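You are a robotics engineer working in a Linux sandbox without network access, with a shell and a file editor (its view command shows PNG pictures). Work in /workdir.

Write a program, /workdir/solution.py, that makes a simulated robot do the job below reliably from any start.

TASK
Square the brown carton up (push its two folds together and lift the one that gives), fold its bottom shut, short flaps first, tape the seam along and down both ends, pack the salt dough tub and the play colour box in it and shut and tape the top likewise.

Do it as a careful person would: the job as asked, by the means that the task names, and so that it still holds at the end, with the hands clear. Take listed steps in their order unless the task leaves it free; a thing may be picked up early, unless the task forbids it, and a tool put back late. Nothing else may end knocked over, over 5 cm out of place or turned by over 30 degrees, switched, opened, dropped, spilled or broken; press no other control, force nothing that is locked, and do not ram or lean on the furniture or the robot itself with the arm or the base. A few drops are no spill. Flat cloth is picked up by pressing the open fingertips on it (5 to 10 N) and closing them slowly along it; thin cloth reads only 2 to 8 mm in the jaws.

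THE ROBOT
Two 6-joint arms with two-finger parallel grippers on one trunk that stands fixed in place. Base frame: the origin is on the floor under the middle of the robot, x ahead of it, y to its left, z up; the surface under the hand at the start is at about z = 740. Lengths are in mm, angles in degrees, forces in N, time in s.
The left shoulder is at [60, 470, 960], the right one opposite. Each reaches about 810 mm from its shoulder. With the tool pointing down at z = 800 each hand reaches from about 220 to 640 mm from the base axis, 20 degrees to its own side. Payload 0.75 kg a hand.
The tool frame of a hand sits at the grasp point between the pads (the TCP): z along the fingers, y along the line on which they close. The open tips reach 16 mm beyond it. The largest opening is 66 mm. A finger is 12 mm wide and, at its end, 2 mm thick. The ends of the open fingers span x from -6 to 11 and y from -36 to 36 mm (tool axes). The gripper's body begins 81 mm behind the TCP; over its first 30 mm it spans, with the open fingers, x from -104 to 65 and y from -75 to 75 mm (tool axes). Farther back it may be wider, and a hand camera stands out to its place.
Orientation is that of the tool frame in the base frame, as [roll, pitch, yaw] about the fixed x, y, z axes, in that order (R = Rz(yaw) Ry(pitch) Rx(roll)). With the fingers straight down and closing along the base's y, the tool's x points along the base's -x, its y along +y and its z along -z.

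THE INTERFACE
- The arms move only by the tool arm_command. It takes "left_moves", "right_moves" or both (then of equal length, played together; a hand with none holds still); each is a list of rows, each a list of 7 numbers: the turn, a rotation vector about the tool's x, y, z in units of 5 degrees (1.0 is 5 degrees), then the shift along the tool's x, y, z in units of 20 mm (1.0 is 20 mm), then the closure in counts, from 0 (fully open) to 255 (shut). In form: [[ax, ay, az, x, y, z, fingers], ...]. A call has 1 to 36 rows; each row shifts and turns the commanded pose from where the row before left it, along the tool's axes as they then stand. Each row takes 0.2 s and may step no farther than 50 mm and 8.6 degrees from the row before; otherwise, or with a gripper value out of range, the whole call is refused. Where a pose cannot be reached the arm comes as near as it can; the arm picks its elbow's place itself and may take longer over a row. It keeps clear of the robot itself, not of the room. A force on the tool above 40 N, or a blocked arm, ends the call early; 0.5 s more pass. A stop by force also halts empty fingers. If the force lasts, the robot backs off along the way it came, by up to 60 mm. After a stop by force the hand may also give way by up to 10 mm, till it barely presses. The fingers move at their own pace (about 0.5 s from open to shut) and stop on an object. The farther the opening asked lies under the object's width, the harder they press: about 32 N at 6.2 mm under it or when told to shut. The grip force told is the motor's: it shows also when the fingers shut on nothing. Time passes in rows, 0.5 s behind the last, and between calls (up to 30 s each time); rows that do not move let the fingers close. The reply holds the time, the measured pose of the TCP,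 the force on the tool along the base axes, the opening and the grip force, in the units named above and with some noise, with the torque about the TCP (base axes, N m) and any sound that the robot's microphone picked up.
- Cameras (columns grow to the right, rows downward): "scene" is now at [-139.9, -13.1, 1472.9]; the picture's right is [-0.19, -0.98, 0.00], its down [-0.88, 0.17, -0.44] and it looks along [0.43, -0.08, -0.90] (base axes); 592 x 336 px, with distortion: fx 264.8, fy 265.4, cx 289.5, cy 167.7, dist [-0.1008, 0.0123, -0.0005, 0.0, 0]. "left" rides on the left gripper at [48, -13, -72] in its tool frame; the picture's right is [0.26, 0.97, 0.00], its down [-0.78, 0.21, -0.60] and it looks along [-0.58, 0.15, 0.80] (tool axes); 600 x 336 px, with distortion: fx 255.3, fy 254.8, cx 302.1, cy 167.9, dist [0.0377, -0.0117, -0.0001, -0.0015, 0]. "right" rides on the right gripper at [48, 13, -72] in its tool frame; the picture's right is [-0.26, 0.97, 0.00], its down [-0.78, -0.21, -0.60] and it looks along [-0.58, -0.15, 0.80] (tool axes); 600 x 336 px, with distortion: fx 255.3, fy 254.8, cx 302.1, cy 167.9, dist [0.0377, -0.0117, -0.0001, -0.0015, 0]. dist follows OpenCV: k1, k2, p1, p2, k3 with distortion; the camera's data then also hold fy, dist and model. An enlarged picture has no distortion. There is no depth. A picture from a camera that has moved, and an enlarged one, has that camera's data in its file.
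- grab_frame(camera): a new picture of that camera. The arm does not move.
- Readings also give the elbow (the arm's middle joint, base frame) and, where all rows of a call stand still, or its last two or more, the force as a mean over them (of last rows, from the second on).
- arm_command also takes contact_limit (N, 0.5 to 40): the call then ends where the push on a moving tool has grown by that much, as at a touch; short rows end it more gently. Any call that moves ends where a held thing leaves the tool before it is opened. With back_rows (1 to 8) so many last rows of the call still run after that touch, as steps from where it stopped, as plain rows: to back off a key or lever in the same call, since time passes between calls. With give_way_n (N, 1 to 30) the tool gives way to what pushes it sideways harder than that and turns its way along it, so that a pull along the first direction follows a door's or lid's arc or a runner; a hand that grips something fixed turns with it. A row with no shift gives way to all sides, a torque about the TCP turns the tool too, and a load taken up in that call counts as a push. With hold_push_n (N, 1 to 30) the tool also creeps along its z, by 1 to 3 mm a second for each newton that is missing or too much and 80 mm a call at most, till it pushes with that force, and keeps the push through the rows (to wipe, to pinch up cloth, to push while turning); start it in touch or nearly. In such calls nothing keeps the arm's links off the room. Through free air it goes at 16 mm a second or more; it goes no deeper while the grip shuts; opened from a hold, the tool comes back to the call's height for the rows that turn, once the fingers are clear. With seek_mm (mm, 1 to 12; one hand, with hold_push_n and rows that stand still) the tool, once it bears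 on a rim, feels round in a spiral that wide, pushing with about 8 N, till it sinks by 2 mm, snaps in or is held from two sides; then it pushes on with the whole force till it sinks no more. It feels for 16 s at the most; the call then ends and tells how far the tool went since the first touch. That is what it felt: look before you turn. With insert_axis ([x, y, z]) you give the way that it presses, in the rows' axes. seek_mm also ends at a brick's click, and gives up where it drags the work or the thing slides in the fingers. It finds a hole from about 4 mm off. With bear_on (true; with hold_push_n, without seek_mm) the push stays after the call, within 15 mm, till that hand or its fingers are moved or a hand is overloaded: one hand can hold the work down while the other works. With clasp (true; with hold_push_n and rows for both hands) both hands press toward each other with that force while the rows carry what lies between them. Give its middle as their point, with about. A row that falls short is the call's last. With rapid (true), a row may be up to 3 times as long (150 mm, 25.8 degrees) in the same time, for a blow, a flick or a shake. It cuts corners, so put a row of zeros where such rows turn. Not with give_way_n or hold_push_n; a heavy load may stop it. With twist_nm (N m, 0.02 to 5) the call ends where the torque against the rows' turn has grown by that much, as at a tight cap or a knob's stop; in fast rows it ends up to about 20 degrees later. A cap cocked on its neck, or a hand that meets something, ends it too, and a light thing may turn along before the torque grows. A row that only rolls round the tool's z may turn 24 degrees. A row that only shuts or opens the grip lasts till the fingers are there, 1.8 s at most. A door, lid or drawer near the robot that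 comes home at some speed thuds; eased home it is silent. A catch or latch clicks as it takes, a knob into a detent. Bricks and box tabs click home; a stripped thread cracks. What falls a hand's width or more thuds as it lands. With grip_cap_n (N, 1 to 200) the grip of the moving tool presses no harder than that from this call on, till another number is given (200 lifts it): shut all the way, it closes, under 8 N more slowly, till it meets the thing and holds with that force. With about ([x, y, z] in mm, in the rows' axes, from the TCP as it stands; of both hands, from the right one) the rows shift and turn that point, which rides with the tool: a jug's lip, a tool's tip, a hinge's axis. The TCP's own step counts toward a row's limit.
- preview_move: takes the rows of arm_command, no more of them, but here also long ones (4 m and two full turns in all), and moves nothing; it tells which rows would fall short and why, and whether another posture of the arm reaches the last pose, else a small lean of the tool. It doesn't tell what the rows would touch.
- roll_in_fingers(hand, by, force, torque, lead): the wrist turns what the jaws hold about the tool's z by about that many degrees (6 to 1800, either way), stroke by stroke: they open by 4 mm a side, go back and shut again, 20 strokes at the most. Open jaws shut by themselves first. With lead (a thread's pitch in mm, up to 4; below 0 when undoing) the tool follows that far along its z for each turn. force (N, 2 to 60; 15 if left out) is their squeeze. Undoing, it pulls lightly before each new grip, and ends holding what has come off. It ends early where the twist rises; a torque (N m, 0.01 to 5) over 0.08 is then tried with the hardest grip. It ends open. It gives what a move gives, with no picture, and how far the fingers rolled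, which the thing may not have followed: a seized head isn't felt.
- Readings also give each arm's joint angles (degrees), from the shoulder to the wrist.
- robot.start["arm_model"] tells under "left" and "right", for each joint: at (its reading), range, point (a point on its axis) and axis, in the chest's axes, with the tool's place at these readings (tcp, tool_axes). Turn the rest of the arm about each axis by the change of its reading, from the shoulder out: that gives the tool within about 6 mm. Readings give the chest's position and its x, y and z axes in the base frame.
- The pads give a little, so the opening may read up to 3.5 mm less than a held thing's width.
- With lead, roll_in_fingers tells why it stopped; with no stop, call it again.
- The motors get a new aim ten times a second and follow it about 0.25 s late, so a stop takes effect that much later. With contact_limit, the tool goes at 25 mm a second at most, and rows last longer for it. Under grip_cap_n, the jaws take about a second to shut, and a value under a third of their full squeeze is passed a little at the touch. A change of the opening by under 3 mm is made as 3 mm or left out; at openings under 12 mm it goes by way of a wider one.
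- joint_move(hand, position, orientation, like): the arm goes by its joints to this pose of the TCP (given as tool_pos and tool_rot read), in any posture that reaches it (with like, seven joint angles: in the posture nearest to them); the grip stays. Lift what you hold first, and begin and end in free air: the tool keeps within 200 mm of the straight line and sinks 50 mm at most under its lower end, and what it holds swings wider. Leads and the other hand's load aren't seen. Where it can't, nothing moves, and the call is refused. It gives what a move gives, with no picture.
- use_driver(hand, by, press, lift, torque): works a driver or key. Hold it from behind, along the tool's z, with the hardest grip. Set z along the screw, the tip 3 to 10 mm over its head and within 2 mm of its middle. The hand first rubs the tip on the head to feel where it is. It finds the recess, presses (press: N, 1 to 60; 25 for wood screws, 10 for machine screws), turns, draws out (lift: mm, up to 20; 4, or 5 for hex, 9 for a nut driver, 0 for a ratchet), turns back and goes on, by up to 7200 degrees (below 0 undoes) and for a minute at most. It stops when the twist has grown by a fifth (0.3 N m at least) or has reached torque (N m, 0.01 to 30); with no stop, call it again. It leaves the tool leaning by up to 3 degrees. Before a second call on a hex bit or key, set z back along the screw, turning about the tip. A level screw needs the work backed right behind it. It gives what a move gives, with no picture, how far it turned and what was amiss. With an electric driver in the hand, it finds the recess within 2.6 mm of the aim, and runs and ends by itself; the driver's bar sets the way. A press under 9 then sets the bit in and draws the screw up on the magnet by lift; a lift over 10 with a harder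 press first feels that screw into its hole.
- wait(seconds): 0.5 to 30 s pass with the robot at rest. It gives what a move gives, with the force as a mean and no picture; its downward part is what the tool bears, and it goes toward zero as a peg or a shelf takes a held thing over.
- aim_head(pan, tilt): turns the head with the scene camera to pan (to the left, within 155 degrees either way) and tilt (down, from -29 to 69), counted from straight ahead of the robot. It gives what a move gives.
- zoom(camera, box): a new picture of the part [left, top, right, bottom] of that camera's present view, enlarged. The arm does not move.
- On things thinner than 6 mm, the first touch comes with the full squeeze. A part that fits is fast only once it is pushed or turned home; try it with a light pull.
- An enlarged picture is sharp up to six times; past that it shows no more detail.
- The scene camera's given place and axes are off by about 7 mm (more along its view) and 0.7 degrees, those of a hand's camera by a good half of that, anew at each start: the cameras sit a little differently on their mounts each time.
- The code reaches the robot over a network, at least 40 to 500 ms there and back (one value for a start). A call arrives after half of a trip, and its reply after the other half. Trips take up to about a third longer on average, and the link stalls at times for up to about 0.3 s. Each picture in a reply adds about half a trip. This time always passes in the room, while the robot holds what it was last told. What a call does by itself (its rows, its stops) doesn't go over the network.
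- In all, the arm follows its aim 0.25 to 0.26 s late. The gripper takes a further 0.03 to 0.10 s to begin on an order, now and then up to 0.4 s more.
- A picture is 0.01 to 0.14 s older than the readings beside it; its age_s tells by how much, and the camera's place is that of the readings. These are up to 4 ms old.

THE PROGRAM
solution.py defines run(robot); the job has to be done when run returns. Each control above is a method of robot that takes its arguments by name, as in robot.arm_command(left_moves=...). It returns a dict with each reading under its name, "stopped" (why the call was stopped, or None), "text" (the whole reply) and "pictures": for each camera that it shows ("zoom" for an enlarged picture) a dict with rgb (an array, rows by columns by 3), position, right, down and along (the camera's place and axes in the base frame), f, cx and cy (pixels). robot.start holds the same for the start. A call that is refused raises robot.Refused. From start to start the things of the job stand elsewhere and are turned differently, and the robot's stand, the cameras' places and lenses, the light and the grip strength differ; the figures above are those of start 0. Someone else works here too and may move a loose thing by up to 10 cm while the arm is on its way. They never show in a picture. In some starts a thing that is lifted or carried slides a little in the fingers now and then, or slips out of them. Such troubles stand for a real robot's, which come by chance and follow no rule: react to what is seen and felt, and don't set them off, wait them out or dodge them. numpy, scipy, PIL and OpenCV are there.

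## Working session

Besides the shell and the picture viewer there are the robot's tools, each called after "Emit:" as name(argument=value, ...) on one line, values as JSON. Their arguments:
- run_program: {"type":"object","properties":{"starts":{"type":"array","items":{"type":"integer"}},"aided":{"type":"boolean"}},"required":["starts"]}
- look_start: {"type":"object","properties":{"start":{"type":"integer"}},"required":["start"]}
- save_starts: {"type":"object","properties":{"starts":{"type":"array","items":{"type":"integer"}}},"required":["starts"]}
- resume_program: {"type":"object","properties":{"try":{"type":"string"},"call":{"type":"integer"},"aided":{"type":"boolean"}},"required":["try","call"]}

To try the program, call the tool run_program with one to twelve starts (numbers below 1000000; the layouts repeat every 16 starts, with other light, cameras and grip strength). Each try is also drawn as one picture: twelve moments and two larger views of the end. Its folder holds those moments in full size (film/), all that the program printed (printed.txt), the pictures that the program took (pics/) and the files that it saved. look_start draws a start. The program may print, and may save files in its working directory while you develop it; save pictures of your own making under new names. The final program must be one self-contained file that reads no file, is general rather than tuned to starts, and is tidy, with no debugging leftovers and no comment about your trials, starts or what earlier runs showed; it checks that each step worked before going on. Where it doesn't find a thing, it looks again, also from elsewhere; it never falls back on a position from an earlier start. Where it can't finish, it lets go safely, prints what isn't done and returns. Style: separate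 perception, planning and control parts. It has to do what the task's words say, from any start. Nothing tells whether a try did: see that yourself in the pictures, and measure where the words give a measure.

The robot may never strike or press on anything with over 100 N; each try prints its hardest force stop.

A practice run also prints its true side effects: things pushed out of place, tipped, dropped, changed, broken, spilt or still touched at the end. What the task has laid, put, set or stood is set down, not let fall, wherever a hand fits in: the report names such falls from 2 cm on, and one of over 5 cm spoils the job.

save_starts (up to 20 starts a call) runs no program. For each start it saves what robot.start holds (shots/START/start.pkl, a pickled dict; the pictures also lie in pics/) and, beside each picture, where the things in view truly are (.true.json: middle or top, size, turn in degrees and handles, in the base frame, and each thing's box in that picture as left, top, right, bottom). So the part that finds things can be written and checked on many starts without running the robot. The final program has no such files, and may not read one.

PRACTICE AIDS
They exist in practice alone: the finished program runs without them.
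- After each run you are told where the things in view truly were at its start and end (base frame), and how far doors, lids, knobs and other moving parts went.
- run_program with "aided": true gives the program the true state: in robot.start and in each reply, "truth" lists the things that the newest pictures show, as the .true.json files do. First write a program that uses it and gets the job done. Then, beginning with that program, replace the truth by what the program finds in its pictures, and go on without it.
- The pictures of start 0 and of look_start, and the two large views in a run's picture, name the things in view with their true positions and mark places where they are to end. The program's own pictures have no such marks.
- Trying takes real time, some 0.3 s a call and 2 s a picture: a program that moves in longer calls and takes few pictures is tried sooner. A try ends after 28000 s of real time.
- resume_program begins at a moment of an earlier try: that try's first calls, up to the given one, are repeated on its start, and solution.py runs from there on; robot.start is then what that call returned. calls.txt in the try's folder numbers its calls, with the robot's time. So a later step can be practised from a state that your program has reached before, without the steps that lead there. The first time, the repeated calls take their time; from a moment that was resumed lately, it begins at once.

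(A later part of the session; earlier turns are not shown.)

```bash
cd /workdir; cat src/b_control.py
```

```text
# ======================================================================== control

OPEN, SHUT = 0, 255
RESTING_FORCE, SINKING_FORCE = vec(0, 0, -1.7), 4.5


def closure(opening):
    return int(SHUT * (1 - opening / 66))


class Arm:
    """What the program knows of one arm: its aim, its command and the play in its joints."""

    def __init__(self, hand, reading):
        self.hand, self.zero = hand, np.zeros(6)
        self.read(reading)
        self.closure, self.push = OPEN if self.opening > 60 else SHUT, np.zeros(3)
        self.rebase()

    def read(self, reading):
        get = lambda name: np.array(reading[f'{self.hand}_{name}'], float)
        told = Pose(get('tool_pos'), Rotation.from_euler('xyz', get('tool_rot'), degrees=True).as_matrix())
        self.force, self.opening = get('wrist_force'), float(get('opening'))
        self.q = get('joint angles')[[0, 1, 3, 4, 5, 6]] * MIRROR[self.hand] + self.zero
        self.pose = forward(self.hand, self.q)[0] * self.told(self.q).inverse() * told

    def told(self, q):
        """The pose that the motors tell, and must be told, when the joints truly stand at q."""
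        return forward(self.hand, q - self.zero)[0]

    def felt_command(self):
        """Where the command must stand, to judge by the measured pose and the motors' force."""
        q = self.measured_joints()
        return self.told(q + yielding(self.hand, q, RESTING_FORCE - self.force)[0])

    def measured_joints(self):
        q = inverse(self.hand, self.pose, self.q)
        return self.q if q is None else q

    def rebase(self, command=None):
        """Aim at the measured pose, after the robot has set its command by itself."""
        self.aim, self.q_aim, self.trim = self.pose, self.measured_joints(), np.zeros(6)
        self.command, self.unsure = command or self.felt_command(), command is None
        lead, friction = yielding(self.hand, self.q_aim, self.push)
        q = inverse(self.hand, self.command, self.q_aim)
        self.play = np.zeros(6) if q is None else np.clip(wrap(q + self.zero - self.q_aim - lead) / friction, -1, 1)

    def row_to(self, aim):
        """One row that brings the tool to aim, allowing for load and friction in the joints."""
        q = inverse(self.hand, aim, self.q_aim)
        if q is None:
            raise Failed(f'the {self.hand} hand cannot reach {aim.p.round()}')
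        self.play = np.clip(self.play + wrap(q - self.q_aim) / 0.15, -1, 1)
        self.aim, self.q_aim = aim, q
        lead, friction = yielding(self.hand, q, self.push)
        return self.row(self.told(q + lead + friction * self.play + self.trim))

    def row(self, command):
        """The row that takes the command there, or as far that way as a row may go."""
        step = self.command.inverse() * command
        shift, spin = step.p, rotvec(step.R)
        shift = shift * min(1, 49.5 / max(np.linalg.norm(shift), 1e-9))
        spin = spin * min(1, 8.5 / max(np.linalg.norm(spin), 1e-9))
        self.command = self.command * Pose(shift, turn(spin))
        return [*map(float, spin / 5), *map(float, shift / 20), int(self.closure)]

    def point(self, local=TIP):
        return self.pose(local)


class Rig:
    """The robot's two arms and its cameras."""

    def __init__(self, robot):
        self.robot = robot
        self.arms = {hand: Arm(hand, robot.start) for hand in HANDS}
        self.left, self.right = self.arms['left'], self.arms['right']
        self.reply = self.readings = robot.start

    def call(self, name, **arguments):
        self.reply = getattr(self.robot, name)(**arguments)
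        if 'left_tool_pos' in self.reply:
            self.readings = self.reply
            for arm in self.arms.values():
                arm.read(self.reply)
        return self.reply

    def set_zeros(self, calibration):
        for hand, arm in self.arms.items():
            arm.zero = calibration.joints(hand)
            arm.read(self.readings)
            arm.rebase(arm.command)

    def swing(self, arm, pose):
        """Go to a pose by the joints, through free air."""
        q = inverse(arm.hand, pose)
        if q is None:
            raise Failed(f'the {arm.hand} hand cannot reach {pose.p.round()}')
        command = arm.told(q + yielding(arm.hand, q, arm.push)[0])
        self.call('joint_move', hand=arm.hand, position=command.p.tolist(),
                  orientation=Rotation.from_matrix(command.R).as_euler('xyz', degrees=True).tolist(),
                  like=np.insert(q * MIRROR[arm.hand], 2, 0).tolist())
        arm.rebase(None if self.reply['stopped'] else command)

    def move(self, paths, step=30.0, spin=6.0, ease=True, **options):
        """Lead one arm or both through lists of poses, in step with each other. True unless stopped."""
        paths = {arm: [path] if isinstance(path, Pose) else list(path) for arm, path in paths.items()}
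        legs = max(len(path) for path in paths.values())
        last = {arm: arm.aim for arm in paths}
        moments = []
        for leg in range(legs):
            goal = {arm: path[min(leg, len(path) - 1)] for arm, path in paths.items()}
            length = max(max(np.linalg.norm(goal[arm].p - last[arm].p) / step,
                             np.linalg.norm(rotvec(last[arm].R.T @ goal[arm].R)) / spin) for arm in paths)
            count = max(1, int(np.ceil(length - 1e-6)))
            shares = list(np.arange(1, count + 1) / count)
            if ease and leg == legs - 1 and length * step / count > 12:
                shares.insert(-1, 1 - 0.2 / count)
            moments += [{arm: last[arm].toward(goal[arm], share) for arm in paths} for share in shares]
            last = goal
        return all(self.play(moments[i:i + 36], **options) for i in range(0, len(moments), 36))

    def travel(self, goals, **options):
        """Go straight to far poses, each wrist turning the way round that its joints allow."""
        paths = {}
        for arm, goal in goals.items():
            q = inverse(arm.hand, goal)
            if q is None:
                raise Failed(f'the {arm.hand} hand cannot reach {goal.p.round()}')
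            paths[arm] = [at(arm.aim(TIP) + (goal(TIP) - arm.aim(TIP)) * share,
                             forward(arm.hand, arm.q_aim + (q - arm.q_aim) * share)[0].R) for share in (1 / 3, 2 / 3, 1)]
        return self.move(paths, **options)

    def play(self, moments, **options):
        """Send one call's worth of aims. True unless the call ended early or fell short."""
        rows = {f'{arm.hand}_moves': [arm.row_to(moment[arm]) for moment in moments] for arm in moments[0]}
        reply = self.call('arm_command', **rows, **options)
        short = [arm for arm in moments[0] if f'{arm.hand} hand out of reach' in reply['text']]
        for arm in self.arms.values() if reply['stopped'] and "row's line" not in reply['stopped'] else ():
            arm.rebase()
        for arm in moments[0] if reply['stopped'] else short:
            arm.rebase()
        return not reply['stopped'] and not short

    def resync(self, arm):
        """In free air, tell the arm its command anew if a stop has left that uncertain."""
        if arm.unsure:
            self.swing(arm, arm.aim)

    def settle(self, *arms, within=1.5, tries=3):
        """Trim the joints till the tool rests where it is aimed."""
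        for _ in range(tries):
            off = [arm for arm in arms if np.linalg.norm(arm.point() - arm.aim(TIP)) > within]
            if not off:
                break
            for arm in off:
                error = wrap(arm.q_aim - arm.measured_joints())
                wrong = np.abs(error) > 0.07
                back = wrong & (error * arm.play < 0)
                arm.trim += np.where(wrong, error, 0)
                arm.play = np.where(back, np.sign(error) * 0.7, arm.play)
            self.play([{arm: arm.aim for arm in off}])

    def grip(self, arm, closure, **options):
        arm.closure = closure
        self.call('arm_command', **{f'{arm.hand}_moves': [[0, 0, 0, 0, 0, 0, int(closure)]]}, **options)
        return arm.opening

    def press(self, arm, push):
        """Stand still and exert this force."""
        arm.push = np.array(push, float)
        return self.move({arm: [arm.aim, arm.aim]})

    def touch(self, arm, depth, force=3.5):
        """Sink straight down, by depth at the most, till the tool meets something. True if it did."""
        friction_to_come = max(0.0, SINKING_FORCE - arm.push[2] - arm.force[2])
        rows = [arm.row(arm.command - 4 * Z) for _ in range(int(np.ceil(depth / 4)))]
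        stopped = self.call('arm_command', **{f'{arm.hand}_moves': rows}, contact_limit=force + friction_to_come)['stopped']
        if not stopped:
            arm.rebase(arm.command)
        elif "row's line" in stopped:
            arm.rebase(arm.command + (arm.felt_command().p - arm.command.p) * Z)
        else:
            arm.rebase()
        arm.unsure = True
        return bool(stopped)
```

```bash
cd /workdir; cat src/g_plan.py
```

```text
# ======================================================================== planning

PLATFORM_EDGE, PLATFORM_TOP = 176.0, 833.0
LEAFLET_SLOPE, CLUTTER_TOP = 0.51, TABLE + 78
HOVER = 85 * Z
REST = {'left': at((330, 340, 990), DOWN), 'right': at((330, -400, 990), DOWN)}
ASIDE = vec(-25, -25, 110, 0, 90, -25)
VIEWPOINTS = np.array([[58, 36, 53, -15, 72, 104], [82, 14, 98, -47, 54, 130], [82, 27, 110, -108, 77, -96],
                       [80, 2, 123, -72, 74, -7], [53, 31, 50, -18, 98, 13], [21, -12, 127, 55, 46, -30],
                       [25, 7, 133, 115, 46, -23], [33, 7, 125, 98, 25, -59]], float)


def posture(hand, q):
    """The tool's pose at joint angles given for the right arm, mirrored for the left."""
    return forward(hand, q * MIRROR[hand])[0]


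def stance(yaw, tilt):
    """Fingers down, closing across the direction yaw, their tips ahead of the wrist along it by tilt."""
    return about_z(yaw) @ about_y(-tilt) @ DOWN


def hand_corners(opening):
    """The corners of the gripper's rail, of its two cameras and of the fingers' bulges, in the tool frame."""
    half = opening / 2 + 23
    return np.vstack([block((-25, -75, -100), (25, 75, -69)), block((-104, -21, -120), (-40, 21, -81)),
                      block((35, -25, -88), (65, 25, -62)), block((-18, -half, -29), (18, half, -20))])


def rim(solids):
    """Points all round the footprint of some solids."""
    hull = cv2.convexHull(np.vstack(solids)[:, :2].astype(np.float32))[:, 0].astype(float)
    return np.vstack([np.linspace(a, b, int(np.linalg.norm(b - a) / 12) + 1, endpoint=False)
                      for a, b in zip(hull, np.roll(hull, 1, axis=0))])


class Room:
    """The free space over the table, with some of the job's things standing on it."""

    def __init__(self, table_map, places):
        self.map, self.edge = table_map, table_map.edge
        taken = table_map.taken.copy()
        for thing, place in places.items():
            for solid in placed(place, thing.body):
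                cv2.fillConvexPoly(taken, cv2.convexHull(table_map.cells(solid)[:, ::-1].astype(np.int32)), 1)
        self.distance = table_map.CELL * (cv2.distanceTransform(1 - taken, cv2.DIST_L2, 5)
                                          - cv2.distanceTransform(taken, cv2.DIST_L2, 5))

    def gap(self, points):
        """How far points on the table lie from what stands there."""
        cells = self.map.cells(points)
        return self.distance[cells[..., 0], cells[..., 1]]

    def clearance(self, points):
        """How near the nearest of these points in the air comes to the table, the platform, a leaflet or a thing."""
        x, _, z = points.T
        leaflet = self.map.back_line[self.map.cells(points)[:, 1]] + LEAFLET_SLOPE * (z - TABLE) - x
        return min((z - TABLE).min(), np.maximum(x - PLATFORM_EDGE, z - PLATFORM_TOP).min(), leaflet.min(),
                   np.maximum(self.gap(points), z - CLUTTER_TOP).min())

    def ease(self, hand, poses, opening=66):
        """How comfortably a hand takes these poses; below zero it cannot."""
        margins = [25.0]
        for pose in poses:
            margins += [1.5 * (joint_margin(hand, pose) - 6), self.clearance(placed(pose, [hand_corners(opening)])[0])]
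        return min(margins)


def grips(thing, place, tilts):
    """The tool poses that take the tub or the box from above."""
    yaws = range(0, 360, 20) if thing is TUB else heading(place) + vec(0, 180)
    height = 42 if thing is TUB else 27
    return [(tilt, at(place(0, 0, height), stance(yaw, tilt))) for tilt in tilts for yaw in yaws]


def best_grip(room, hand, thing, place, tilts=(0, 20, -20, 35)):
    """The ease, tilt and tool pose of the best grip of this hand on a thing."""
    def merit(grip):
        tilt, pose = grip
        ease = room.ease(hand, [pose, pose + HOVER])
        return ease - 0.2 * abs(tilt) - (0.03 * abs(inverse(hand, pose)[5]) if ease > 0 else 0)
    tilt, pose = max(grips(thing, place, tilts), key=merit)
    return room.ease(hand, [pose, pose + HOVER]), tilt, pose


class Stations:
    """Where the carton is squared up, where it is folded and taped, and where it is packed."""

    def __init__(self, room, gun):
        beside_gun = np.vstack(placed(gun, GUN.body))[:, 1].max() + 310
        y = np.clip(beside_gun, -80, 15)
        self.squaring = upright(min(400, room.map.back(y - 240, y + 100) - 135), y)
        self.taping = upright(min(max(350, room.edge + 88), room.map.back(-250, 0) - 172), -115, 135)
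        self.packing = upright(min(max(345, room.edge + 95), room.map.back(-70, 130) - 168), 30, 90)

    def spare(self, points):
        """How far points on the table lie from where the carton and the hands will work."""
        x, y = np.moveaxis(points[..., :2] - self.squaring.p[:2], -1, 0)
        return np.minimum.reduce([y - 185, np.maximum(y - 255, abs(x) - 30),
                                  np.maximum(y - 215, np.maximum(-x, x - 110)), points[..., 1] - self.packing.p[1] - 120])


def parking_margin(room, stations, thing, place):
    outline = rim(placed(place, thing.body))
    return min(room.gap(outline).min() - 8, stations.spare(outline).min(), outline[:, 0].min() - room.edge - 4)


def spots(room, stations, thing, place, midway=False):
    """Places to set a thing down, the best first: out of the way, or midway within both hands' reach."""
    grid = np.stack(np.meshgrid(np.arange(240, 560, 10.0), np.arange(-60, 370, 10.0)), -1).reshape(-1, 2)
    ranked = []
    for yaw in ([0] if thing is TUB else [0, 45, 90, 135]):
        outline = grid[:, None] + rim(placed(upright(0, 0, yaw), thing.body))
        margin = np.minimum(room.gap(outline).min(1) - 8, outline[..., 0].min(1) - room.edge - 4)
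        if midway:
            merit = np.minimum(margin, 15) - 0.15 * np.hypot(grid[:, 0] - 300, 2 * grid[:, 1])
        else:
            merit = (np.minimum(np.minimum(margin, stations.spare(outline).min(1)), 20)
                     - 0.02 * np.linalg.norm(grid - place.p[:2], axis=1) - 0.04 * abs(grid[:, 0] - 350))
        ranked += [(merit[i], *grid[i], yaw) for i in np.flatnonzero(margin > 0)]
    return [upright(*entry[1:]) for entry in sorted(ranked, reverse=True)[:60]]


def carrying_height(room, thing, start, end):
    """Just off the table where the way is free, else over all that stands on it."""
    way = np.linspace(start.p, end.p, 30)
    reach = np.linalg.norm(rim(thing.body), axis=1).max()
    return 18.0 if room.gap(way).min() > reach + 12 else CLUTTER_TOP - TABLE + 10


def sliding_route(room, start, goal):
    """Poses of the flat carton on its way to a goal, each nudged clear of what stands near."""
    centre = FLAT_CARTON.anchor * (1, 1, 0)
    turning = wrap(heading(goal) - heading(start))
    count = int(max(np.linalg.norm(goal(centre) - start(centre)) / 25, abs(turning) / 6)) + 2
    nudges = np.array([(dx, dy, 0) for dx, dy in product(range(-60, 61, 6), repeat=2)], float)
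    route, last = [], np.zeros(3)
    for share in np.arange(1, count + 1) / count:
        pose = at(start(centre) + (goal(centre) - start(centre)) * share, start.R @ about_z(turning * share), centre)
        gaps = room.gap(rim(placed(pose, FLAT_CARTON.body)) + nudges[:, None, :2]).min(1)
        merit = np.minimum(gaps, 14) - 0.1 * np.linalg.norm(nudges, axis=1) - 0.1 * np.linalg.norm(nudges - last, axis=1)
        last = nudges[np.argmax(merit)]
        route.append(pose + last)
    return route + [goal]


def sliding_grips(room, route):
    """The hands' poses on the flat carton, in its frame, that serve along a whole route: both hands', or the right one's."""
    def best(hand, y, yaws):
        def ease(grip):
            return room.ease(hand, [pose * grip + lift for pose in route[::2] + route[-1:] for lift in (0 * Z, 50 * Z)])
        grip = max((at((0, y, 9), stance(yaw, tilt)) for yaw in yaws for tilt in (0, 15, 28, 40)),
                   key=lambda grip: ease(grip) - 20 * grip.R[2, 2])
        return grip if ease(grip) > 0 else None
    both = {'left': best('left', 50, range(-105, -10, 15)), 'right': best('right', -190, range(15, 110, 15))}
    if all(both.values()):
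        return both
    alone = best('right', -70, range(-20, 100, 15))
    if alone is None:
        raise Failed('the flat carton lies out of reach')
    return {'right': alone}


def raised(angle):
    """How the top of the lying carton has moved, in its frame, when the side walls stand at angle."""
    return WIDTH * vec(0, -cosd(angle), sind(angle))


def fold_prop(place, y, z, angle):
    """The shut left hand at the lying carton's left fold, leaning away from walls that stand at angle."""
    return at(place(0, y, z), place.R @ turn((-np.interp(angle, (30, 75), (36, 45)), 0, 0)) @ DOWN)


def fold_lifter(place, angle, height, out, rise):
    """The open right hand with its outer fingertip at the right fold, which it meets at height while that lies flat."""
    below = np.interp(angle, (15, 45), (BOARD + raised(2)[2] - height, 5))
    point = vec(0, -LENGTH / 2 - 1 - 2.5 * sind(angle) - out, BOARD - below + rise) + raised(angle)
    return at(place(point), place.R @ turn((12, 0, 0)) @ stance(0, np.interp(angle, (30, 80), (0, 20))), OUTER)


def top_presser(place, angle, rise):
    """The open right hand with its inner fingertip on top of the lying carton."""
    yaw, lean, pitch = (np.interp(angle, (87, 100, 125), values) for values in ((0, 0, 30), (3, -6, -6), (20, 25, 35)))
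    R = place.R @ about_z(yaw) @ turn((lean, 0, 0)) @ stance(0, pitch)
    return at(place(vec(-6, -38, 2 * BOARD + rise) + raised(angle)), R, INNER)


def flap_pinch():
    """The right hand's pose on the long flap at -y of the standing carton, in the carton's frame."""
    return at((-15, -WIDTH / 2 - BOARD / 2, HEIGHT / 2 + 39), about_y(-25) @ DOWN)


def as_standing(place):
    """The frame that the squared, lying carton has when it stands, its end toward the robot being the upper one."""
    return place * Pose((0, 0, WIDTH / 2 + BOARD), np.column_stack([Y, -Z, -X]))


def raising_route(place, goal):
    """Poses of the carton as it is turned up about its far edge and drawn in toward a goal."""
    lying, edge = as_standing(place), place(RIM, 0, 0)
    route = [lying.turned(place.R @ Y * angle, edge) + place.R @ vec(-back, -0.9 * angle, 3 + 0.1 * angle)
             for angle, back in ((15, 30), (30, 77), (50, 150), (70, 192), (90, 235))]
    return route + [goal + 12 * Z]


def leaning(carton, along, across, closing):
    """Fingers down with the wrist leaning toward the carton's +x by along and its +y by across; closing is in its axes."""
    return carton.R @ frame(-vec(np.tan(np.radians(along)), np.tan(np.radians(across)), 1), closing)


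def short_flap(side, angle, reach, across):
    """Where a fingertip bears on the short flap at the carton's +x or -x end, and the way that it pushes."""
    normal = vec(side * cosd(angle), 0, sind(angle))
    hinge = vec(side * LENGTH / 2, across, HEIGHT / 2 - 3)
    return hinge + reach * vec(-side * sind(angle), 0, cosd(angle)) + (4.2 + 0.8 * cosd(angle)) * normal, -normal


def long_flap(side, angle, reach, along):
    """Where a fingertip bears on the long flap at the carton's +y or -y side, and the way that it pushes."""
    normal = vec(0, side * cosd(angle), sind(angle))
    hinge = vec(along, side * WIDTH / 2, HEIGHT / 2 + 1)
    return hinge + reach * vec(0, -side * sind(angle), cosd(angle)) + 5.5 * normal, -normal


GUN_HANG, GUN_TURNING = 43, vec(400, -420, 1040)


def gun_grip(place, zero):
    """The right hand's pose on the lying gun's handle, as square to it as the wrist's range allows."""
    poses = [at(place(GUN_HANDLE + GUN_MIDDLE * Z), place.R @ about_z(180 + off) @ DOWN)
             for off in sorted(range(-16, 17), key=abs)]
    for pose in poses:
        joints = [inverse('right', pose + lift) for lift in (0 * Z, HOVER)]
        if all(q is not None and abs(q[5] - zero[5]) < JOINT_HIGH[5] - 3 and abs(q[5]) < 178 for q in joints):
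            return pose
    raise Failed('the tape gun lies out of reach')


def gun_hold(hang):
    """The tool's pose in the gun's frame when the gun hangs down from the fingers by this angle."""
    return at(GUN_HANDLE, about_y(-hang) @ about_z(180) @ DOWN)


def gun_raised(grip, angle, held=GUN_HANDLE):
    """The hand's pose when it has raised the gun's handle by angle, the gun's toe staying on the table."""
    lying = grip * gun_hold(0).inverse()
    return at(lying.turned(lying.R @ Y * angle, lying(GUN_TOE))(held), grip.R)


def gun_shown(carton):
    """The hand's pose that shows the hanging gun to the head, turned the way that it will tape."""
    return at(GUN_TURNING, about_z(heading(carton) - 90) @ DOWN)


def gun_turning(start, end):
    """Poses between two with the fingers down, the wrist turning the way round that its range allows."""
    first, last = (inverse('right', pose) for pose in (start, end))
    return [at(start(TIP) + (end(TIP) - start(TIP)) * share, forward('right', first + (last - first) * share)[0].R)
            for share in np.linspace(0, 1, 7)[1:]]


def taping_gun(carton, along, height, lean):
    """The gun's pose with its roller over the seam, its handle leaning ahead by lean."""
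    return at(carton(along, 0, height), carton.R @ about_y(lean) @ np.column_stack([-Z, -X, Y]), ROLLER)


def seam_holder(carton):
    """The shut left hand on the taped seam, behind the gun."""
    return at(carton(-42, -10, LID), leaning(carton, 36, -29, (-0.6, -0.8, 0)))


def clasper(hand, middle, tilt, roll, out=0.0):
    """An open hand's tips on its end wall of the carton: tilted from the vertical, and rolled about the long axis."""
    side = 1 if hand == 'left' else -1
    R = about_y(side * tilt) @ about_z(90 + side * (90 + roll)) @ DOWN
    corner = vec(2.5 + 8.5 * np.clip(4 * R[2, 0] * cosd(tilt), -1, 1), 0, 16)
    return at(middle(side * (LENGTH / 2 + BOARD + out), 0, 0), middle.R @ R, corner)


CLASP_HEIGHT, CLASP_FORCE = 28.0, 9.0


def shifting_route(start, goal, tilt):
    """Clasped poses and tilts from one station to the other; the carton turns only at the taping station."""
    to_packing = goal.p[1] > start.p[1]
    corner = Pose(start.p, goal.R) if to_packing else Pose(goal.p, start.R)
    return [(one.toward(other, share), tilt, 0) for one, other in ((start, corner), (corner, goal))
            for share in (0.25, 0.5, 0.75, 1)]


def flipping_route(start, goal):
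    """Clasped poses, tilts and rolls that lift the carton, turn it over about its long axis and bring it to a goal."""
    lifted, high = start + 20 * Z, Pose(((start.p[0] + goal.p[0]) / 2, -20, TABLE + 155), goal.R)
    turned = Pose(lifted.p + 15 * Y, goal.R)
    route = [(lifted.toward(turned, share), 32, 0) for share in (0, 0.25, 0.5, 0.75, 1)]
    route += [(turned.toward(high, share), 32 + 58 * share, 0) for share in (0.25, 0.5, 0.75, 1)]
    route += [(high, 90, roll) for roll in range(20, 181, 20)]
    return route + [(high.toward(goal + 15 * Z, share), 90 - 50 * share, 180) for share in (0.25, 0.5, 0.75, 1)]
```

```bash
cd /workdir; sed -n 1,260p src/h_job.py
```

```text
# ======================================================================== the job

GRIP_FORCE = 20
WIDTHS = {TUB: 53.0, BOX: 44.0, GUN: 21.0}


class Job:
    """The steps of the job, each with its check."""

    def __init__(self, robot):
        self.rig = Rig(robot)
        self.left, self.right = self.rig.left, self.rig.right
        self.eyes = Eyes(self.rig)
        self.places, self.carton, self.floor = {}, None, {self.left: 0.0, self.right: 0.0}

    # ---- getting to know the room

    def calibrate(self):
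        """Take pictures from many sides, to learn where the hands and the cameras truly are."""
        rig, eyes = self.rig, self.eyes
        for arm in (self.left, self.right):
            rig.swing(arm, posture(arm.hand, ASIDE))
        rig.call('aim_head', pan=0, tilt=52)
        shots = [eyes.shot('scene', (x, y, x + 210, y + 119)) for x, y in ((190, 60), (190, 140), (60, 80), (320, 90))]
        for shift in (0, 6):
            for arm in (self.left, self.right):
                for q in VIEWPOINTS:
                    rig.swing(arm, posture(arm.hand, q - vec(shift, shift, 0, 0, 0, 0)))
                    shots.append(eyes.shot(arm.hand))
                rig.swing(arm, posture(arm.hand, ASIDE))
            if eyes.calibrate(shots):
                return rig.set_zeros(eyes.calibration)
        raise Failed('the cameras show too little to place the hands by')

    def survey(self):
        for thing in (FLAT_CARTON, GUN, TUB, BOX):
            self.find(thing)
        self.map = self.eyes.table_map(self.places)
        self.eyes.note_backdrop(self.map)
        self.stations = Stations(self.room(*self.places), self.places[GUN])
        for arm in (self.left, self.right):
            self.rig.swing(arm, REST[arm.hand])

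    def room(self, *without):
        return Room(self.map, {thing: place for thing, place in self.places.items() if thing not in without})

    def find(self, thing):
        """Find a thing on the table: from the head, and failing that from the hands."""
        place = self.eyes.find(thing, near=self.places.get(thing))
        for arm, q in product((self.left, self.right), VIEWPOINTS[[4, 5]]):
            if place is None and arm.opening > 60:
                back = arm.aim
                self.rig.swing(arm, posture(arm.hand, q))
                place = self.eyes.find(thing, arm.hand) or self.eyes.find(thing)
                self.rig.swing(arm, back)
        if place is None:
            raise Failed(f'the {thing.name} is not to be seen')
        self.places[thing] = place
        return place

    def rest(self, *arms):
        """Raise these hands and take them out of the head's sight of the work."""
        for arm in arms:
            arm.push = np.zeros(3)
        self.rig.move({arm: arm.aim + max(0, 900 - arm.aim(TIP)[2]) * Z for arm in arms})
        self.rig.travel({arm: REST[arm.hand] for arm in arms})
        for arm in arms:
            self.rig.resync(arm)

    # ---- taking and setting down the tub and the box

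    def pick(self, arm, thing, tilts):
        """Grip the tub or the box where it stands. Gives the grip's tilt, or None if the fingers found nothing."""
        rig, place = self.rig, self.places[thing]
        arm.closure = OPEN
        for _ in range(4):
            ease, tilt, grip = best_grip(self.room(thing, FLAT_CARTON), arm.hand, thing, place, tilts)
            if ease < 0:
                return None
            rig.travel({arm: grip + HOVER + 30 * grip.R[:, 0]})
            seen = self.eyes.find(thing, arm.hand, place) or self.find(thing)
            moved, place = np.linalg.norm(seen.p - place.p), seen
            self.places[thing] = place
            if moved < 15:
                break
        grip = min((pose for _, pose in grips(thing, place, [tilt])), key=lambda pose: np.linalg.norm(pose.R - grip.R))
        rig.move({arm: [grip + HOVER, grip + 45 * Z]})
        if rig.move({arm: grip}, step=5, contact_limit=20):
            rig.settle(arm)
            if abs(rig.grip(arm, SHUT, grip_cap_n=GRIP_FORCE) - WIDTHS[thing]) < 6:
                return tilt
        self.let_go(arm)
        return None

    def holds(self, arm, thing):
        return abs(arm.opening - WIDTHS[thing]) < 8

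    def let_go(self, arm, rise=HOVER):
        arm.push = np.zeros(3)
        self.rig.grip(arm, OPEN, grip_cap_n=200)
        self.rig.move({arm: arm.aim + rise})

    def set_down(self, arm, pose):
        """Lower what the hand holds till it stands."""
        self.rig.move({arm: pose + 14 * Z}, step=15)
        self.rig.settle(arm)
        self.rig.touch(arm, 22)

    def park(self, thing):
        """Stand the tub or the box where the left hand reaches it and the carton will not."""
        for slack in (0, 8, 12, 16, 20):
            place, room = self.find(thing), self.room(thing, FLAT_CARTON)
            ease, tilt, _ = best_grip(room, 'left', thing, place)
            upright_enough = abs(tilt) <= (20 if thing is TUB else 0)
            if ease > max(0, 5 - slack) and upright_enough and parking_margin(room, self.stations, thing, place) > 2 - slack:
                return
            arm = self.left if ease > 0 else self.right
            tilt = self.pick(arm, thing, (0, 20, -20, 35))
            if tilt is not None:
                place, room = self.places[thing], self.room(thing)
                options = ((spot, best_grip(room, arm.hand, thing, spot, [tilt]))
                           for spot in spots(room, self.stations, thing, place, midway=arm is self.right))
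                spot, (_, _, grip) = next((option for option in options if option[1][0] > 5), (place, (0, 0, arm.aim)))
                lift = carrying_height(self.room(thing, FLAT_CARTON), thing, place, spot) * Z
                if self.rig.move({arm: arm.aim + lift}, step=15) and self.rig.travel({arm: grip + lift}, step=20):
                    self.set_down(arm, grip)
                    self.places[thing] = spot
                elif self.holds(arm, thing):
                    self.rig.touch(arm, lift[2] + 10)
                self.let_go(arm)
            self.rest(arm)
        raise Failed(f'the {thing.name} cannot be moved out of the way')

    def make_room(self):
        self.park(TUB)
        self.park(BOX)

    # ---- squaring the carton up

    def slide_carton(self):
        """Slide the flat carton, under the fingertips, to where both hands can work on it."""
        rig, goal = self.rig, self.stations.squaring
        for _ in range(5):
            place = self.find(FLAT_CARTON)
            if np.linalg.norm(place.p - goal.p) < 18 and abs(wrap(heading(place))) < 5:
                return
            room = self.room(FLAT_CARTON)
            route = sliding_route(room, place, goal)
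            grips = {rig.arms[hand]: grip for hand, grip in sliding_grips(room, [place] + route).items()}
            for arm in grips:
                arm.closure = OPEN
            rig.travel({arm: place * grip + 120 * Z for arm, grip in grips.items()})
            rig.move({arm: place * grip + 15 * Z for arm, grip in grips.items()})
            if all(rig.touch(arm, 30) for arm in grips):
                grips = {arm: grip + (arm.aim.p - (place * grip).p) * Z for arm, grip in grips.items()}
                for pose in route:
                    for arm, grip in grips.items():
                        way = (pose * grip).p - arm.aim.p
                        arm.push = (way / max(np.linalg.norm(way), 5) * 4.5 - 11 * Z) / len(grips)
                    rig.move({arm: pose * grip for arm, grip in grips.items()}, step=8, spin=2, ease=False)
            self.rest(*grips)
        raise Failed('the flat carton cannot be slid into reach of both hands')

    def lift_fold(self, place, angle, height):
        """Push the carton's two folds together and lift the right one. Gives the carton's place once its walls stand."""
        rig, left, right = self.rig, self.left, self.right
        left.closure, right.closure = SHUT, OPEN
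        floor = {left: 0.0, right: 0.0}
        prop = lambda y, rise=0.0, angle=0.0: fold_prop(place, y, floor[left] + rise, angle)
        lifter = lambda angle, out=0.0, rise=0.0: fold_lifter(place, angle, height, out, floor[right] + rise)
        rig.travel({left: prop(125, 170), right: lifter(angle, 14, 170 - raised(angle)[2])})
        rig.move({left: prop(115, 22), right: lifter(angle, 14, 14)})
        for arm, point in [(left, TIP), (right, OUTER)][:2 if angle < 9 else 1]:
            rig.touch(arm, 40)
            floor[arm] = self.floor[arm] = arm.point(point)[2] - TABLE
        left.push = -3 * Z
        rig.move({left: [prop(115), prop(106)], right: [lifter(angle, 14), lifter(angle, 7)]}, step=8)
        rig.settle(right, within=0.7)
        rig.move({left: prop(LENGTH / 2), right: lifter(angle)}, step=8)

        def squeeze(angle, share=1.0):
            way = unit(LENGTH * Y - raised(angle)) * share * np.interp(angle, (10, 20, 30, 45, 60), (25, 18, 11, 5, 2.5))
            left.push, right.push = place.R @ vec(0, -way[1], -3), place.R @ way

        def slack(angle):
            span = lambda one, other: np.linalg.norm(one(TIP) - other(OUTER))
            return span(left.pose, right.pose) - span(prop(LENGTH / 2), lifter(angle))

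        for share in (0.25, 0.5, 0.75, 1):
            squeeze(angle, share)
            rig.move({left: [left.aim] * 2, right: [right.aim] * 2})
            if slack(angle) < -12:
                break
        first, path = slack(angle), [angle]
        place = place + place.R @ Y * (place.inverse()(left.point())[1] - LENGTH / 2 - 2)
        for step in (5, 8, 12, 20, 30, 45, 60, 75, 87):
            if not -16 < slack(path[-1]) < first + (6.5 if path[-1] <= 30 else 20):
                break
            if step > angle:
                path.append(step)
                squeeze(step)
                rig.move({left: prop(LENGTH / 2 + 2, angle=step), right: lifter(step)}, step=8, spin=3)
                log('  step', step, round(slack(step), 1), round(first, 1))
        else:
            return place
        for step in path[-2::-1]:
            rig.move({right: lifter(step)}, step=8)
        for share in (0.6, 0.3, 0):
            squeeze(path[-1], share)
            rig.move({left: left.aim, right: right.aim})
        rig.move({left: left.aim + place.R @ vec(0, 25, 3), right: right.aim - place.R @ Y * 15}, step=10)
        rig.move({left: left.aim + place.R @ vec(0, 60, 150), right: right.aim + 120 * Z})
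        return None

    def overbend(self, place, angle, furthest):
        """Lean the walls far past upright by a fingertip on top, so that they spring back to square."""
        rig, left, right = self.rig, self.left, self.right
        propped, right.closure = left.push.any(), OPEN
        top = lambda angle, rise: top_presser(place, angle, rise)
        if not propped:
            rig.travel({right: top(angle, 60)})
            rig.move({right: top(angle, 12)})
        right.push = place.R @ vec(0, 2, -4)
        rig.move({right: top(angle, -2)}, step=4, spin=2)
        rise = right.point(INNER)[2] - top(angle, 0)(INNER)[2]
        right.push = place.R @ vec(0, 2, -8)
        rig.move({right: [top(angle, rise)] * 2})
        if propped:
            left.push = np.zeros(3)
            rig.move({left: left.aim + place.R @ vec(0, 35, 8), right: top(97, rise)}, step=6, spin=2)
            rig.move({left: left.aim + place.R @ vec(0, 110, 190)})
        for step in np.linspace(97, furthest, 6):
            right.push = place.R @ vec(0, np.interp(step, (90, 120), (2.5, 0)), -np.interp(step, (100, 140), (8, 4)))
            rig.move({right: top(step, rise)}, step=8, spin=3)
        rig.call('wait', seconds=6)
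        right.push = np.zeros(3)
        rig.move({right: [top(step, rise + 0.15 * (furthest - step)) for step in np.linspace(furthest, 100, 4)[1:]]
                  + [top(95, 35)]}, step=10, spin=4)

    def square_up(self):
        furthest = 141
        for height in (6, 5, 7, 4, 6, 7.5, 3, 6):
            place, angle = self.eyes.tube(self.places[FLAT_CARTON])
            if place is None or angle < 9:
                self.slide_carton()
                place, angle = self.places[FLAT_CARTON], 2
            self.places[FLAT_CARTON] = place
            if abs(angle - 90) < 6:
                return
            if angle < 76:
                place, angle = self.lift_fold(place, angle, height), 87
            else:
                furthest += 0.8 * (90 - angle)
            if place is not None:
                self.overbend(place, angle, furthest)
            self.rest(self.left, self.right)
        raise Failed('the carton does not stay square')
```

```bash
cd /workdir; sed -n 260,500p src/h_job.py; cat src/z_run.py
```

```text
    def stand_up(self):
        """Take the lying carton by its upper bottom flap and stand it on its head at the taping station."""
        rig, arm, place = self.rig, self.right, self.places[FLAT_CARTON]
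        goal = self.stations.taping + RIM * Z
        level = as_standing(place) * flap_pinch()
        grip = level.turned(place.R @ Y * 18, level(TIP))
        arm.closure = OPEN
        rig.swing(arm, grip - 60 * grip.R[:, 2] + 90 * Z)
        rig.move({arm: grip - 50 * grip.R[:, 2]})
        rig.settle(arm)
        rig.move({arm: grip}, step=10)
        rig.grip(arm, SHUT)
        rig.move({arm: [pose * flap_pinch() for pose in raising_route(place, goal)]}, step=12, spin=4)
        rig.settle(arm)
        rig.move({arm: goal * flap_pinch()}, step=4)
        rig.grip(arm, 150)
        rig.move({arm: arm.aim - 80 * arm.aim.R[:, 2]})
        self.rest(arm)
        self.carton = self.eyes.carton(goal, OPEN_END, OPEN_END)

    # ---- folding the flaps

    def felt(self, arm):
        """The carton's place, at the height at which this hand has felt the table."""
        return self.carton + self.floor[arm] * Z

    def fold_short_flaps(self):
        """Fold both short flaps in: the far one till it stays, while the left hand goes on holding the near one."""
        rig, left, right, carton = self.rig, self.left, self.right, self.carton

        def near(angle, reach, force=0.0):
            point, way = short_flap(1, angle, reach, -WIDTH / 2 - BOARD + 19)
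            left.push = carton.R @ way * force
            return at(self.felt(left)(point - 2 * way), leaning(carton, np.interp(angle, (0, 60), (35, 30)), 0, -Y))

        def far(angle, reach, force=0.0, across=-30, tilt=None, lean=0):
            point, way = short_flap(-1, angle, reach, across)
            right.push = carton.R @ way * force
            tilt = np.interp(angle, (0, 90), (40, 25)) if tilt is None else tilt
            return at(self.felt(right)(point), leaning(carton, -tilt, lean, X))

        left.closure, right.closure = closure(50), SHUT
        rig.travel({left: near(-35, 45) + 60 * Z, right: far(-35, 45) + 60 * Z})
        rig.move({left: near(-25, 45), right: far(-25, 45)})
        rig.settle(left, right)
        for angle, reach in ((0, 45), (20, 44), (40, 42), (60, 39), (80, 36), (93, 34)):
            force = SHORT_CREASE / reach * min(1, 0.2 + angle / 20)
            rig.move({left: near(angle, reach, force), right: far(angle, reach, force)}, step=8)
        for angle, across, tilt, lean in ((115, -24, 15, 4), (135, -18, 7, 8), (152, -15, 3, 10)):
            rig.move({right: far(angle, 38, SHORT_CREASE / 38, across, tilt, lean)}, step=5, spin=4)
        rig.call('wait', seconds=6)
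        rig.move({left: near(93, 34, 4), right: far(120, 38, 2, -15, 7, 8)}, step=8)
        rig.move({right: [far(75, 38, 0, -15, 7, 8), far(75, 38, 0, -15, 7, 8) + 90 * Z]})
        rig.settle(left)

    def fold_long_flaps(self):
        """Fold the long flaps over the short ones, and leave the open left hand holding both."""
        rig, left, right, carton = self.rig, self.left, self.right, self.carton

        def shut_finger(angle, reach, force=0.0):
            point, way = long_flap(1, angle, reach, 32)
            right.push = carton.R @ way * force
            return at(self.felt(right)(point), leaning(carton, -28, np.interp(angle, (0, 60), (15, 27)), Y))

        def outer_finger(angle, reach, force=0.0):
            point, way = long_flap(-1, angle, reach, 66)
            left.push = carton.R @ way * force
            return at(self.felt(left)(point), leaning(carton, 30, 0, -Y), INNER * (0, 1, 1))

        rig.grip(left, closure(36))
        rig.travel({right: shut_finger(-25, 58) + 60 * Z})
        rig.move({right: shut_finger(-20, 58)})
        rig.settle(right)
        holding = left.push
        for angle, reach in ((0, 58), (15, 58), (30, 56), (45, 54), (60, 51), (75, 48), (90, 46)):
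            goal = shut_finger(angle, reach, LONG_CREASE / reach * min(1, 0.15 + angle / 20))
            left.push = holding - right.push * (1, 1, 0)
            rig.move({right: goal, left: left.aim}, step=8)
        rig.press(right, -15 * Z)
        left.push = np.zeros(3)
        rig.grip(left, closure(50))
        left.closure = OPEN
        rig.move({left: [left.aim + 40 * Z, outer_finger(-10, 54)]}, step=12)
        for angle, reach in ((0, 54), (15, 53), (30, 51), (45, 48), (60, 44), (75, 40), (90, 37)):
            goal = outer_finger(angle, reach, LONG_CREASE / reach * min(1, 0.15 + angle / 20))
            right.push = -15 * Z - left.push * (1, 1, 0)
            rig.move({left: goal, right: right.aim}, step=8)
        rig.press(left, -14 * Z)
        right.push = np.zeros(3)
        rig.move({right: right.aim + carton.R @ vec(-10, 20, 40)})
        rig.press(left, -20 * Z)
        self.rest(right)

    def fold_flaps(self):
        self.fold_short_flaps()
        self.fold_long_flaps()

    # ---- taping

    def take_gun(self):
        """Grip the gun's handle, let the gun swing down about it on its toe, and bring it upright."""
        rig, arm = self.rig, self.right
        arm.closure = closure(50)
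        grip = self.gun_grip = gun_grip(self.find(GUN), arm.zero)
        rig.travel({arm: grip + HOVER})
        rig.move({arm: grip + 30 * Z})
        rig.move({arm: grip}, step=8)
        rig.settle(arm)
        rig.grip(arm, SHUT)
        rig.grip(arm, SHUT, grip_cap_n=12)
        arm.push = 0.6 * GUN_WEIGHT * Z
        rig.move({arm: [gun_raised(grip, angle) for angle in np.linspace(0, GUN_HANG, 6)[1:]]}, step=15)
        rig.settle(arm)
        rig.grip(arm, SHUT, grip_cap_n=200)
        arm.push = GUN_WEIGHT * Z
        rig.move({arm: [arm.aim + 20 * Z, at(GUN_TURNING, arm.aim.R)]}, step=15)
        rig.move({arm: gun_turning(arm.aim, gun_shown(self.carton))}, spin=8)
        self.hold = self.eyes.gun_hold(arm.pose, gun_hold(GUN_HANG + 4))

    def return_gun(self):
        """Set the gun on its toe where it lay, and let it down on its side."""
        rig, arm, grip = self.rig, self.right, self.gun_grip
        shown = gun_shown(self.carton)
        high = lambda pose: pose + (self.carton.p[2] + 280 - pose(TIP)[2]) * Z
        rig.move({arm: [high(arm.aim), high(shown + vec(-40, 90, 0)), shown]}, step=20, spin=5)
        hold = self.eyes.gun_hold(arm.pose, self.hold) or self.hold
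        hang = np.degrees(np.arctan2(hold.R[0, 2], -hold.R[2, 2]))
        lowered = lambda angle: gun_raised(grip, angle, hold(TIP))
        rig.move({arm: gun_turning(arm.aim, at(GUN_TURNING, grip.R))}, spin=8)
        rig.move({arm: [lowered(hang) + 30 * Z, lowered(hang - 2)]}, step=12)
        arm.push = 0.6 * GUN_WEIGHT * Z
        rig.move({arm: lowered(hang - 6)}, step=8, grip_cap_n=12)
        rig.move({arm: [lowered(angle) for angle in np.linspace(hang - 6, 4, 5)[1:]]}, step=12)
        arm.push = np.zeros(3)
        rig.move({arm: lowered(0)}, step=4)
        rig.grip(arm, closure(50), grip_cap_n=200)
        rig.move({arm: arm.aim + HOVER})
        self.rest(arm)

    def roll(self, along, height, lean, forward=0.0, down=0.0, step=6):
        """Take the gun's roller to a place at the seam, pressing forward and down. Gives where it seems to be."""
        left, right, carton = self.left, self.right, self.felt(self.right)
        right.push = carton.R @ vec(forward, 0, GUN_WEIGHT - down)
        paths = {right: taping_gun(carton, along, height, lean) * self.hold}
        if left.push.any():
            left.push, paths[left] = carton.R @ vec(-0.6 * forward, 0, left.push[2]), left.aim
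        self.rig.move(paths, step=step, spin=4)
        return (carton.inverse() * right.pose * self.hold.inverse())(ROLLER)

    def lay_tape(self):
        """Roll the tape up the far end, along the seam and down the near end, and cut it."""
        rig, left, carton, roll = self.rig, self.left, self.carton, self.roll
        wall, holder = LENGTH / 2 + BOARD + ROLLER_RADIUS, seam_holder(self.felt(left))
        roll(-190, 70, 0, step=15)
        roll(-wall - 15, -5, -18, step=10)
        rig.settle(self.right)
        for force in (6, 11):
            roll(-wall, -5, -18, force)
        on_wall = roll(-wall, 30, -18, 11)[0]
        for height in range(41, 80, 4):
            if roll(-wall, height, -18, 11)[0] > on_wall + 4:
                break
        roll(-wall + 8, height + 10, -14, 7)
        for height in range(height + 14, 90, 5):
            if roll(-96, height, -8, 2)[0] > -101:
                break
        top = level = LID + ROLLER_RADIUS - 2
        settled = lambda place: np.clip(place[2], level - 8, level + 8)
        roll(-94, top, -3, 3, 4)
        for along in (-90, -60, -30):
            top = settled(roll(along, top, 8, 3, 11))
        left.push = np.zeros(3)
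        rig.move({left: [left.aim + carton.R @ way for way in (vec(20, -10, 45), vec(5, -110, 60))]})
        left.closure = SHUT
        rig.move({left: holder + carton.R @ vec(40, -110, 60)})
        for along, lean in ((0, 20), (30, 32), (60, 44), (88, 56)):
            top = settled(roll(along, top, lean, 3, 11))
        rig.move({left: [holder + carton.R @ vec(0, -50, 35), holder + 12 * Z]})
        rig.settle(left)
        for force in (8, 22):
            left.push = -force * Z
            rig.move({left: holder}, step=5)
        roll(102, top, 58, 2, 10)
        roll(wall + 2, top, 60, 2)
        roll(wall + 4, top - 22, 60)
        roll(wall - 4, top - 24, 60, -4)
        for height in (top - 26, 5):
            roll(wall - 10, height, 60, -7, 2)
        for along, height, lean in ((wall + 8, 5, 58), (150, 20, 48), (160, 90, 30)):
            roll(along, height, lean)
        left.push = np.zeros(3)
        rig.move({left: [holder + 25 * Z, holder + carton.R @ vec(40, -130, 80)]})
        self.rest(left)

    # ---- moving the carton between both hands

    def clasp_at(self, middle, tilt, roll=0, force=0.0, out=0.0, **options):
        """Take both hands to their end walls of a carton whose clasped middle is there."""
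        for arm, side in ((self.left, 1), (self.right, -1)):
            arm.push = -side * force * middle.R[:, 0]
        return self.rig.move({arm: clasper(arm.hand, middle + self.floor[arm] * Z, tilt, roll, out)
                              for arm in (self.left, self.right)}, **options)

    def clasped(self):
        """Whether the hands are as far apart as the carton is long."""
        span = lambda one, other: np.linalg.norm(one(TIP) - other(TIP))
        return abs(span(self.left.pose, self.right.pose) - span(self.left.aim, self.right.aim)) < 10

    def clasp(self, middle, tilt):
        self.left.closure = self.right.closure = OPEN
        self.rig.travel({arm: clasper(arm.hand, middle + 130 * Z, tilt, 0, 45) for arm in (self.left, self.right)})
        self.clasp_at(middle + 20 * Z, tilt, out=22)
        self.clasp_at(middle, tilt, out=7)
        self.rig.settle(self.left, self.right)
        for share in (0.2, 0.6, 1):
            self.clasp_at(middle, tilt, force=share * CLASP_FORCE, step=3)
        return self.clasped()

    def unclasp(self, middle, tilt, roll):
        self.clasp_at(middle, tilt, roll, CLASP_FORCE / 3)
        self.clasp_at(middle + 3 * Z, tilt, roll, out=18, step=5)
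        self.clasp_at(middle + 130 * Z, tilt, roll, out=45)
        self.rest(self.left, self.right)

    def flip(self):
        """Turn the carton over between both hands, and stand it at the packing station."""
        start, goal = self.carton - CLASP_HEIGHT * Z, self.stations.packing + (LID + CLASP_HEIGHT) * Z
        self.clasp(start, 32)
        for middle, tilt, roll in flipping_route(start, goal):
            self.clasp_at(middle, tilt, roll, CLASP_FORCE, step=10, spin=5, ease=False)
        self.clasp_at(goal - 2 * Z, 40, 180, CLASP_FORCE, step=3)
        self.unclasp(goal, 40, 180)
        self.carton = self.eyes.carton(goal - CLASP_HEIGHT * Z, OPEN_END, SHUT_END)

    def steps(self):
        return [('look round', self.calibrate), ('find the things', self.survey), ('make room', self.make_room),
                ('slide the carton into reach', self.slide_carton), ('square the carton up', self.square_up),
                ('stand it on its head', self.stand_up), ('fold its bottom shut', self.fold_flaps)]


def run(robot):
    job = Job(robot)
    steps = job.steps()
    for done, (_, step) in enumerate(steps):
        try:
            step()
        except (Failed, robot.Refused) as trouble:
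            print(f'Stopped: {trouble}. Not done: ' + '; '.join(name for name, _ in steps[done:]) + '.')
            return
    print('The carton is packed, and taped at the bottom and the top.')
```

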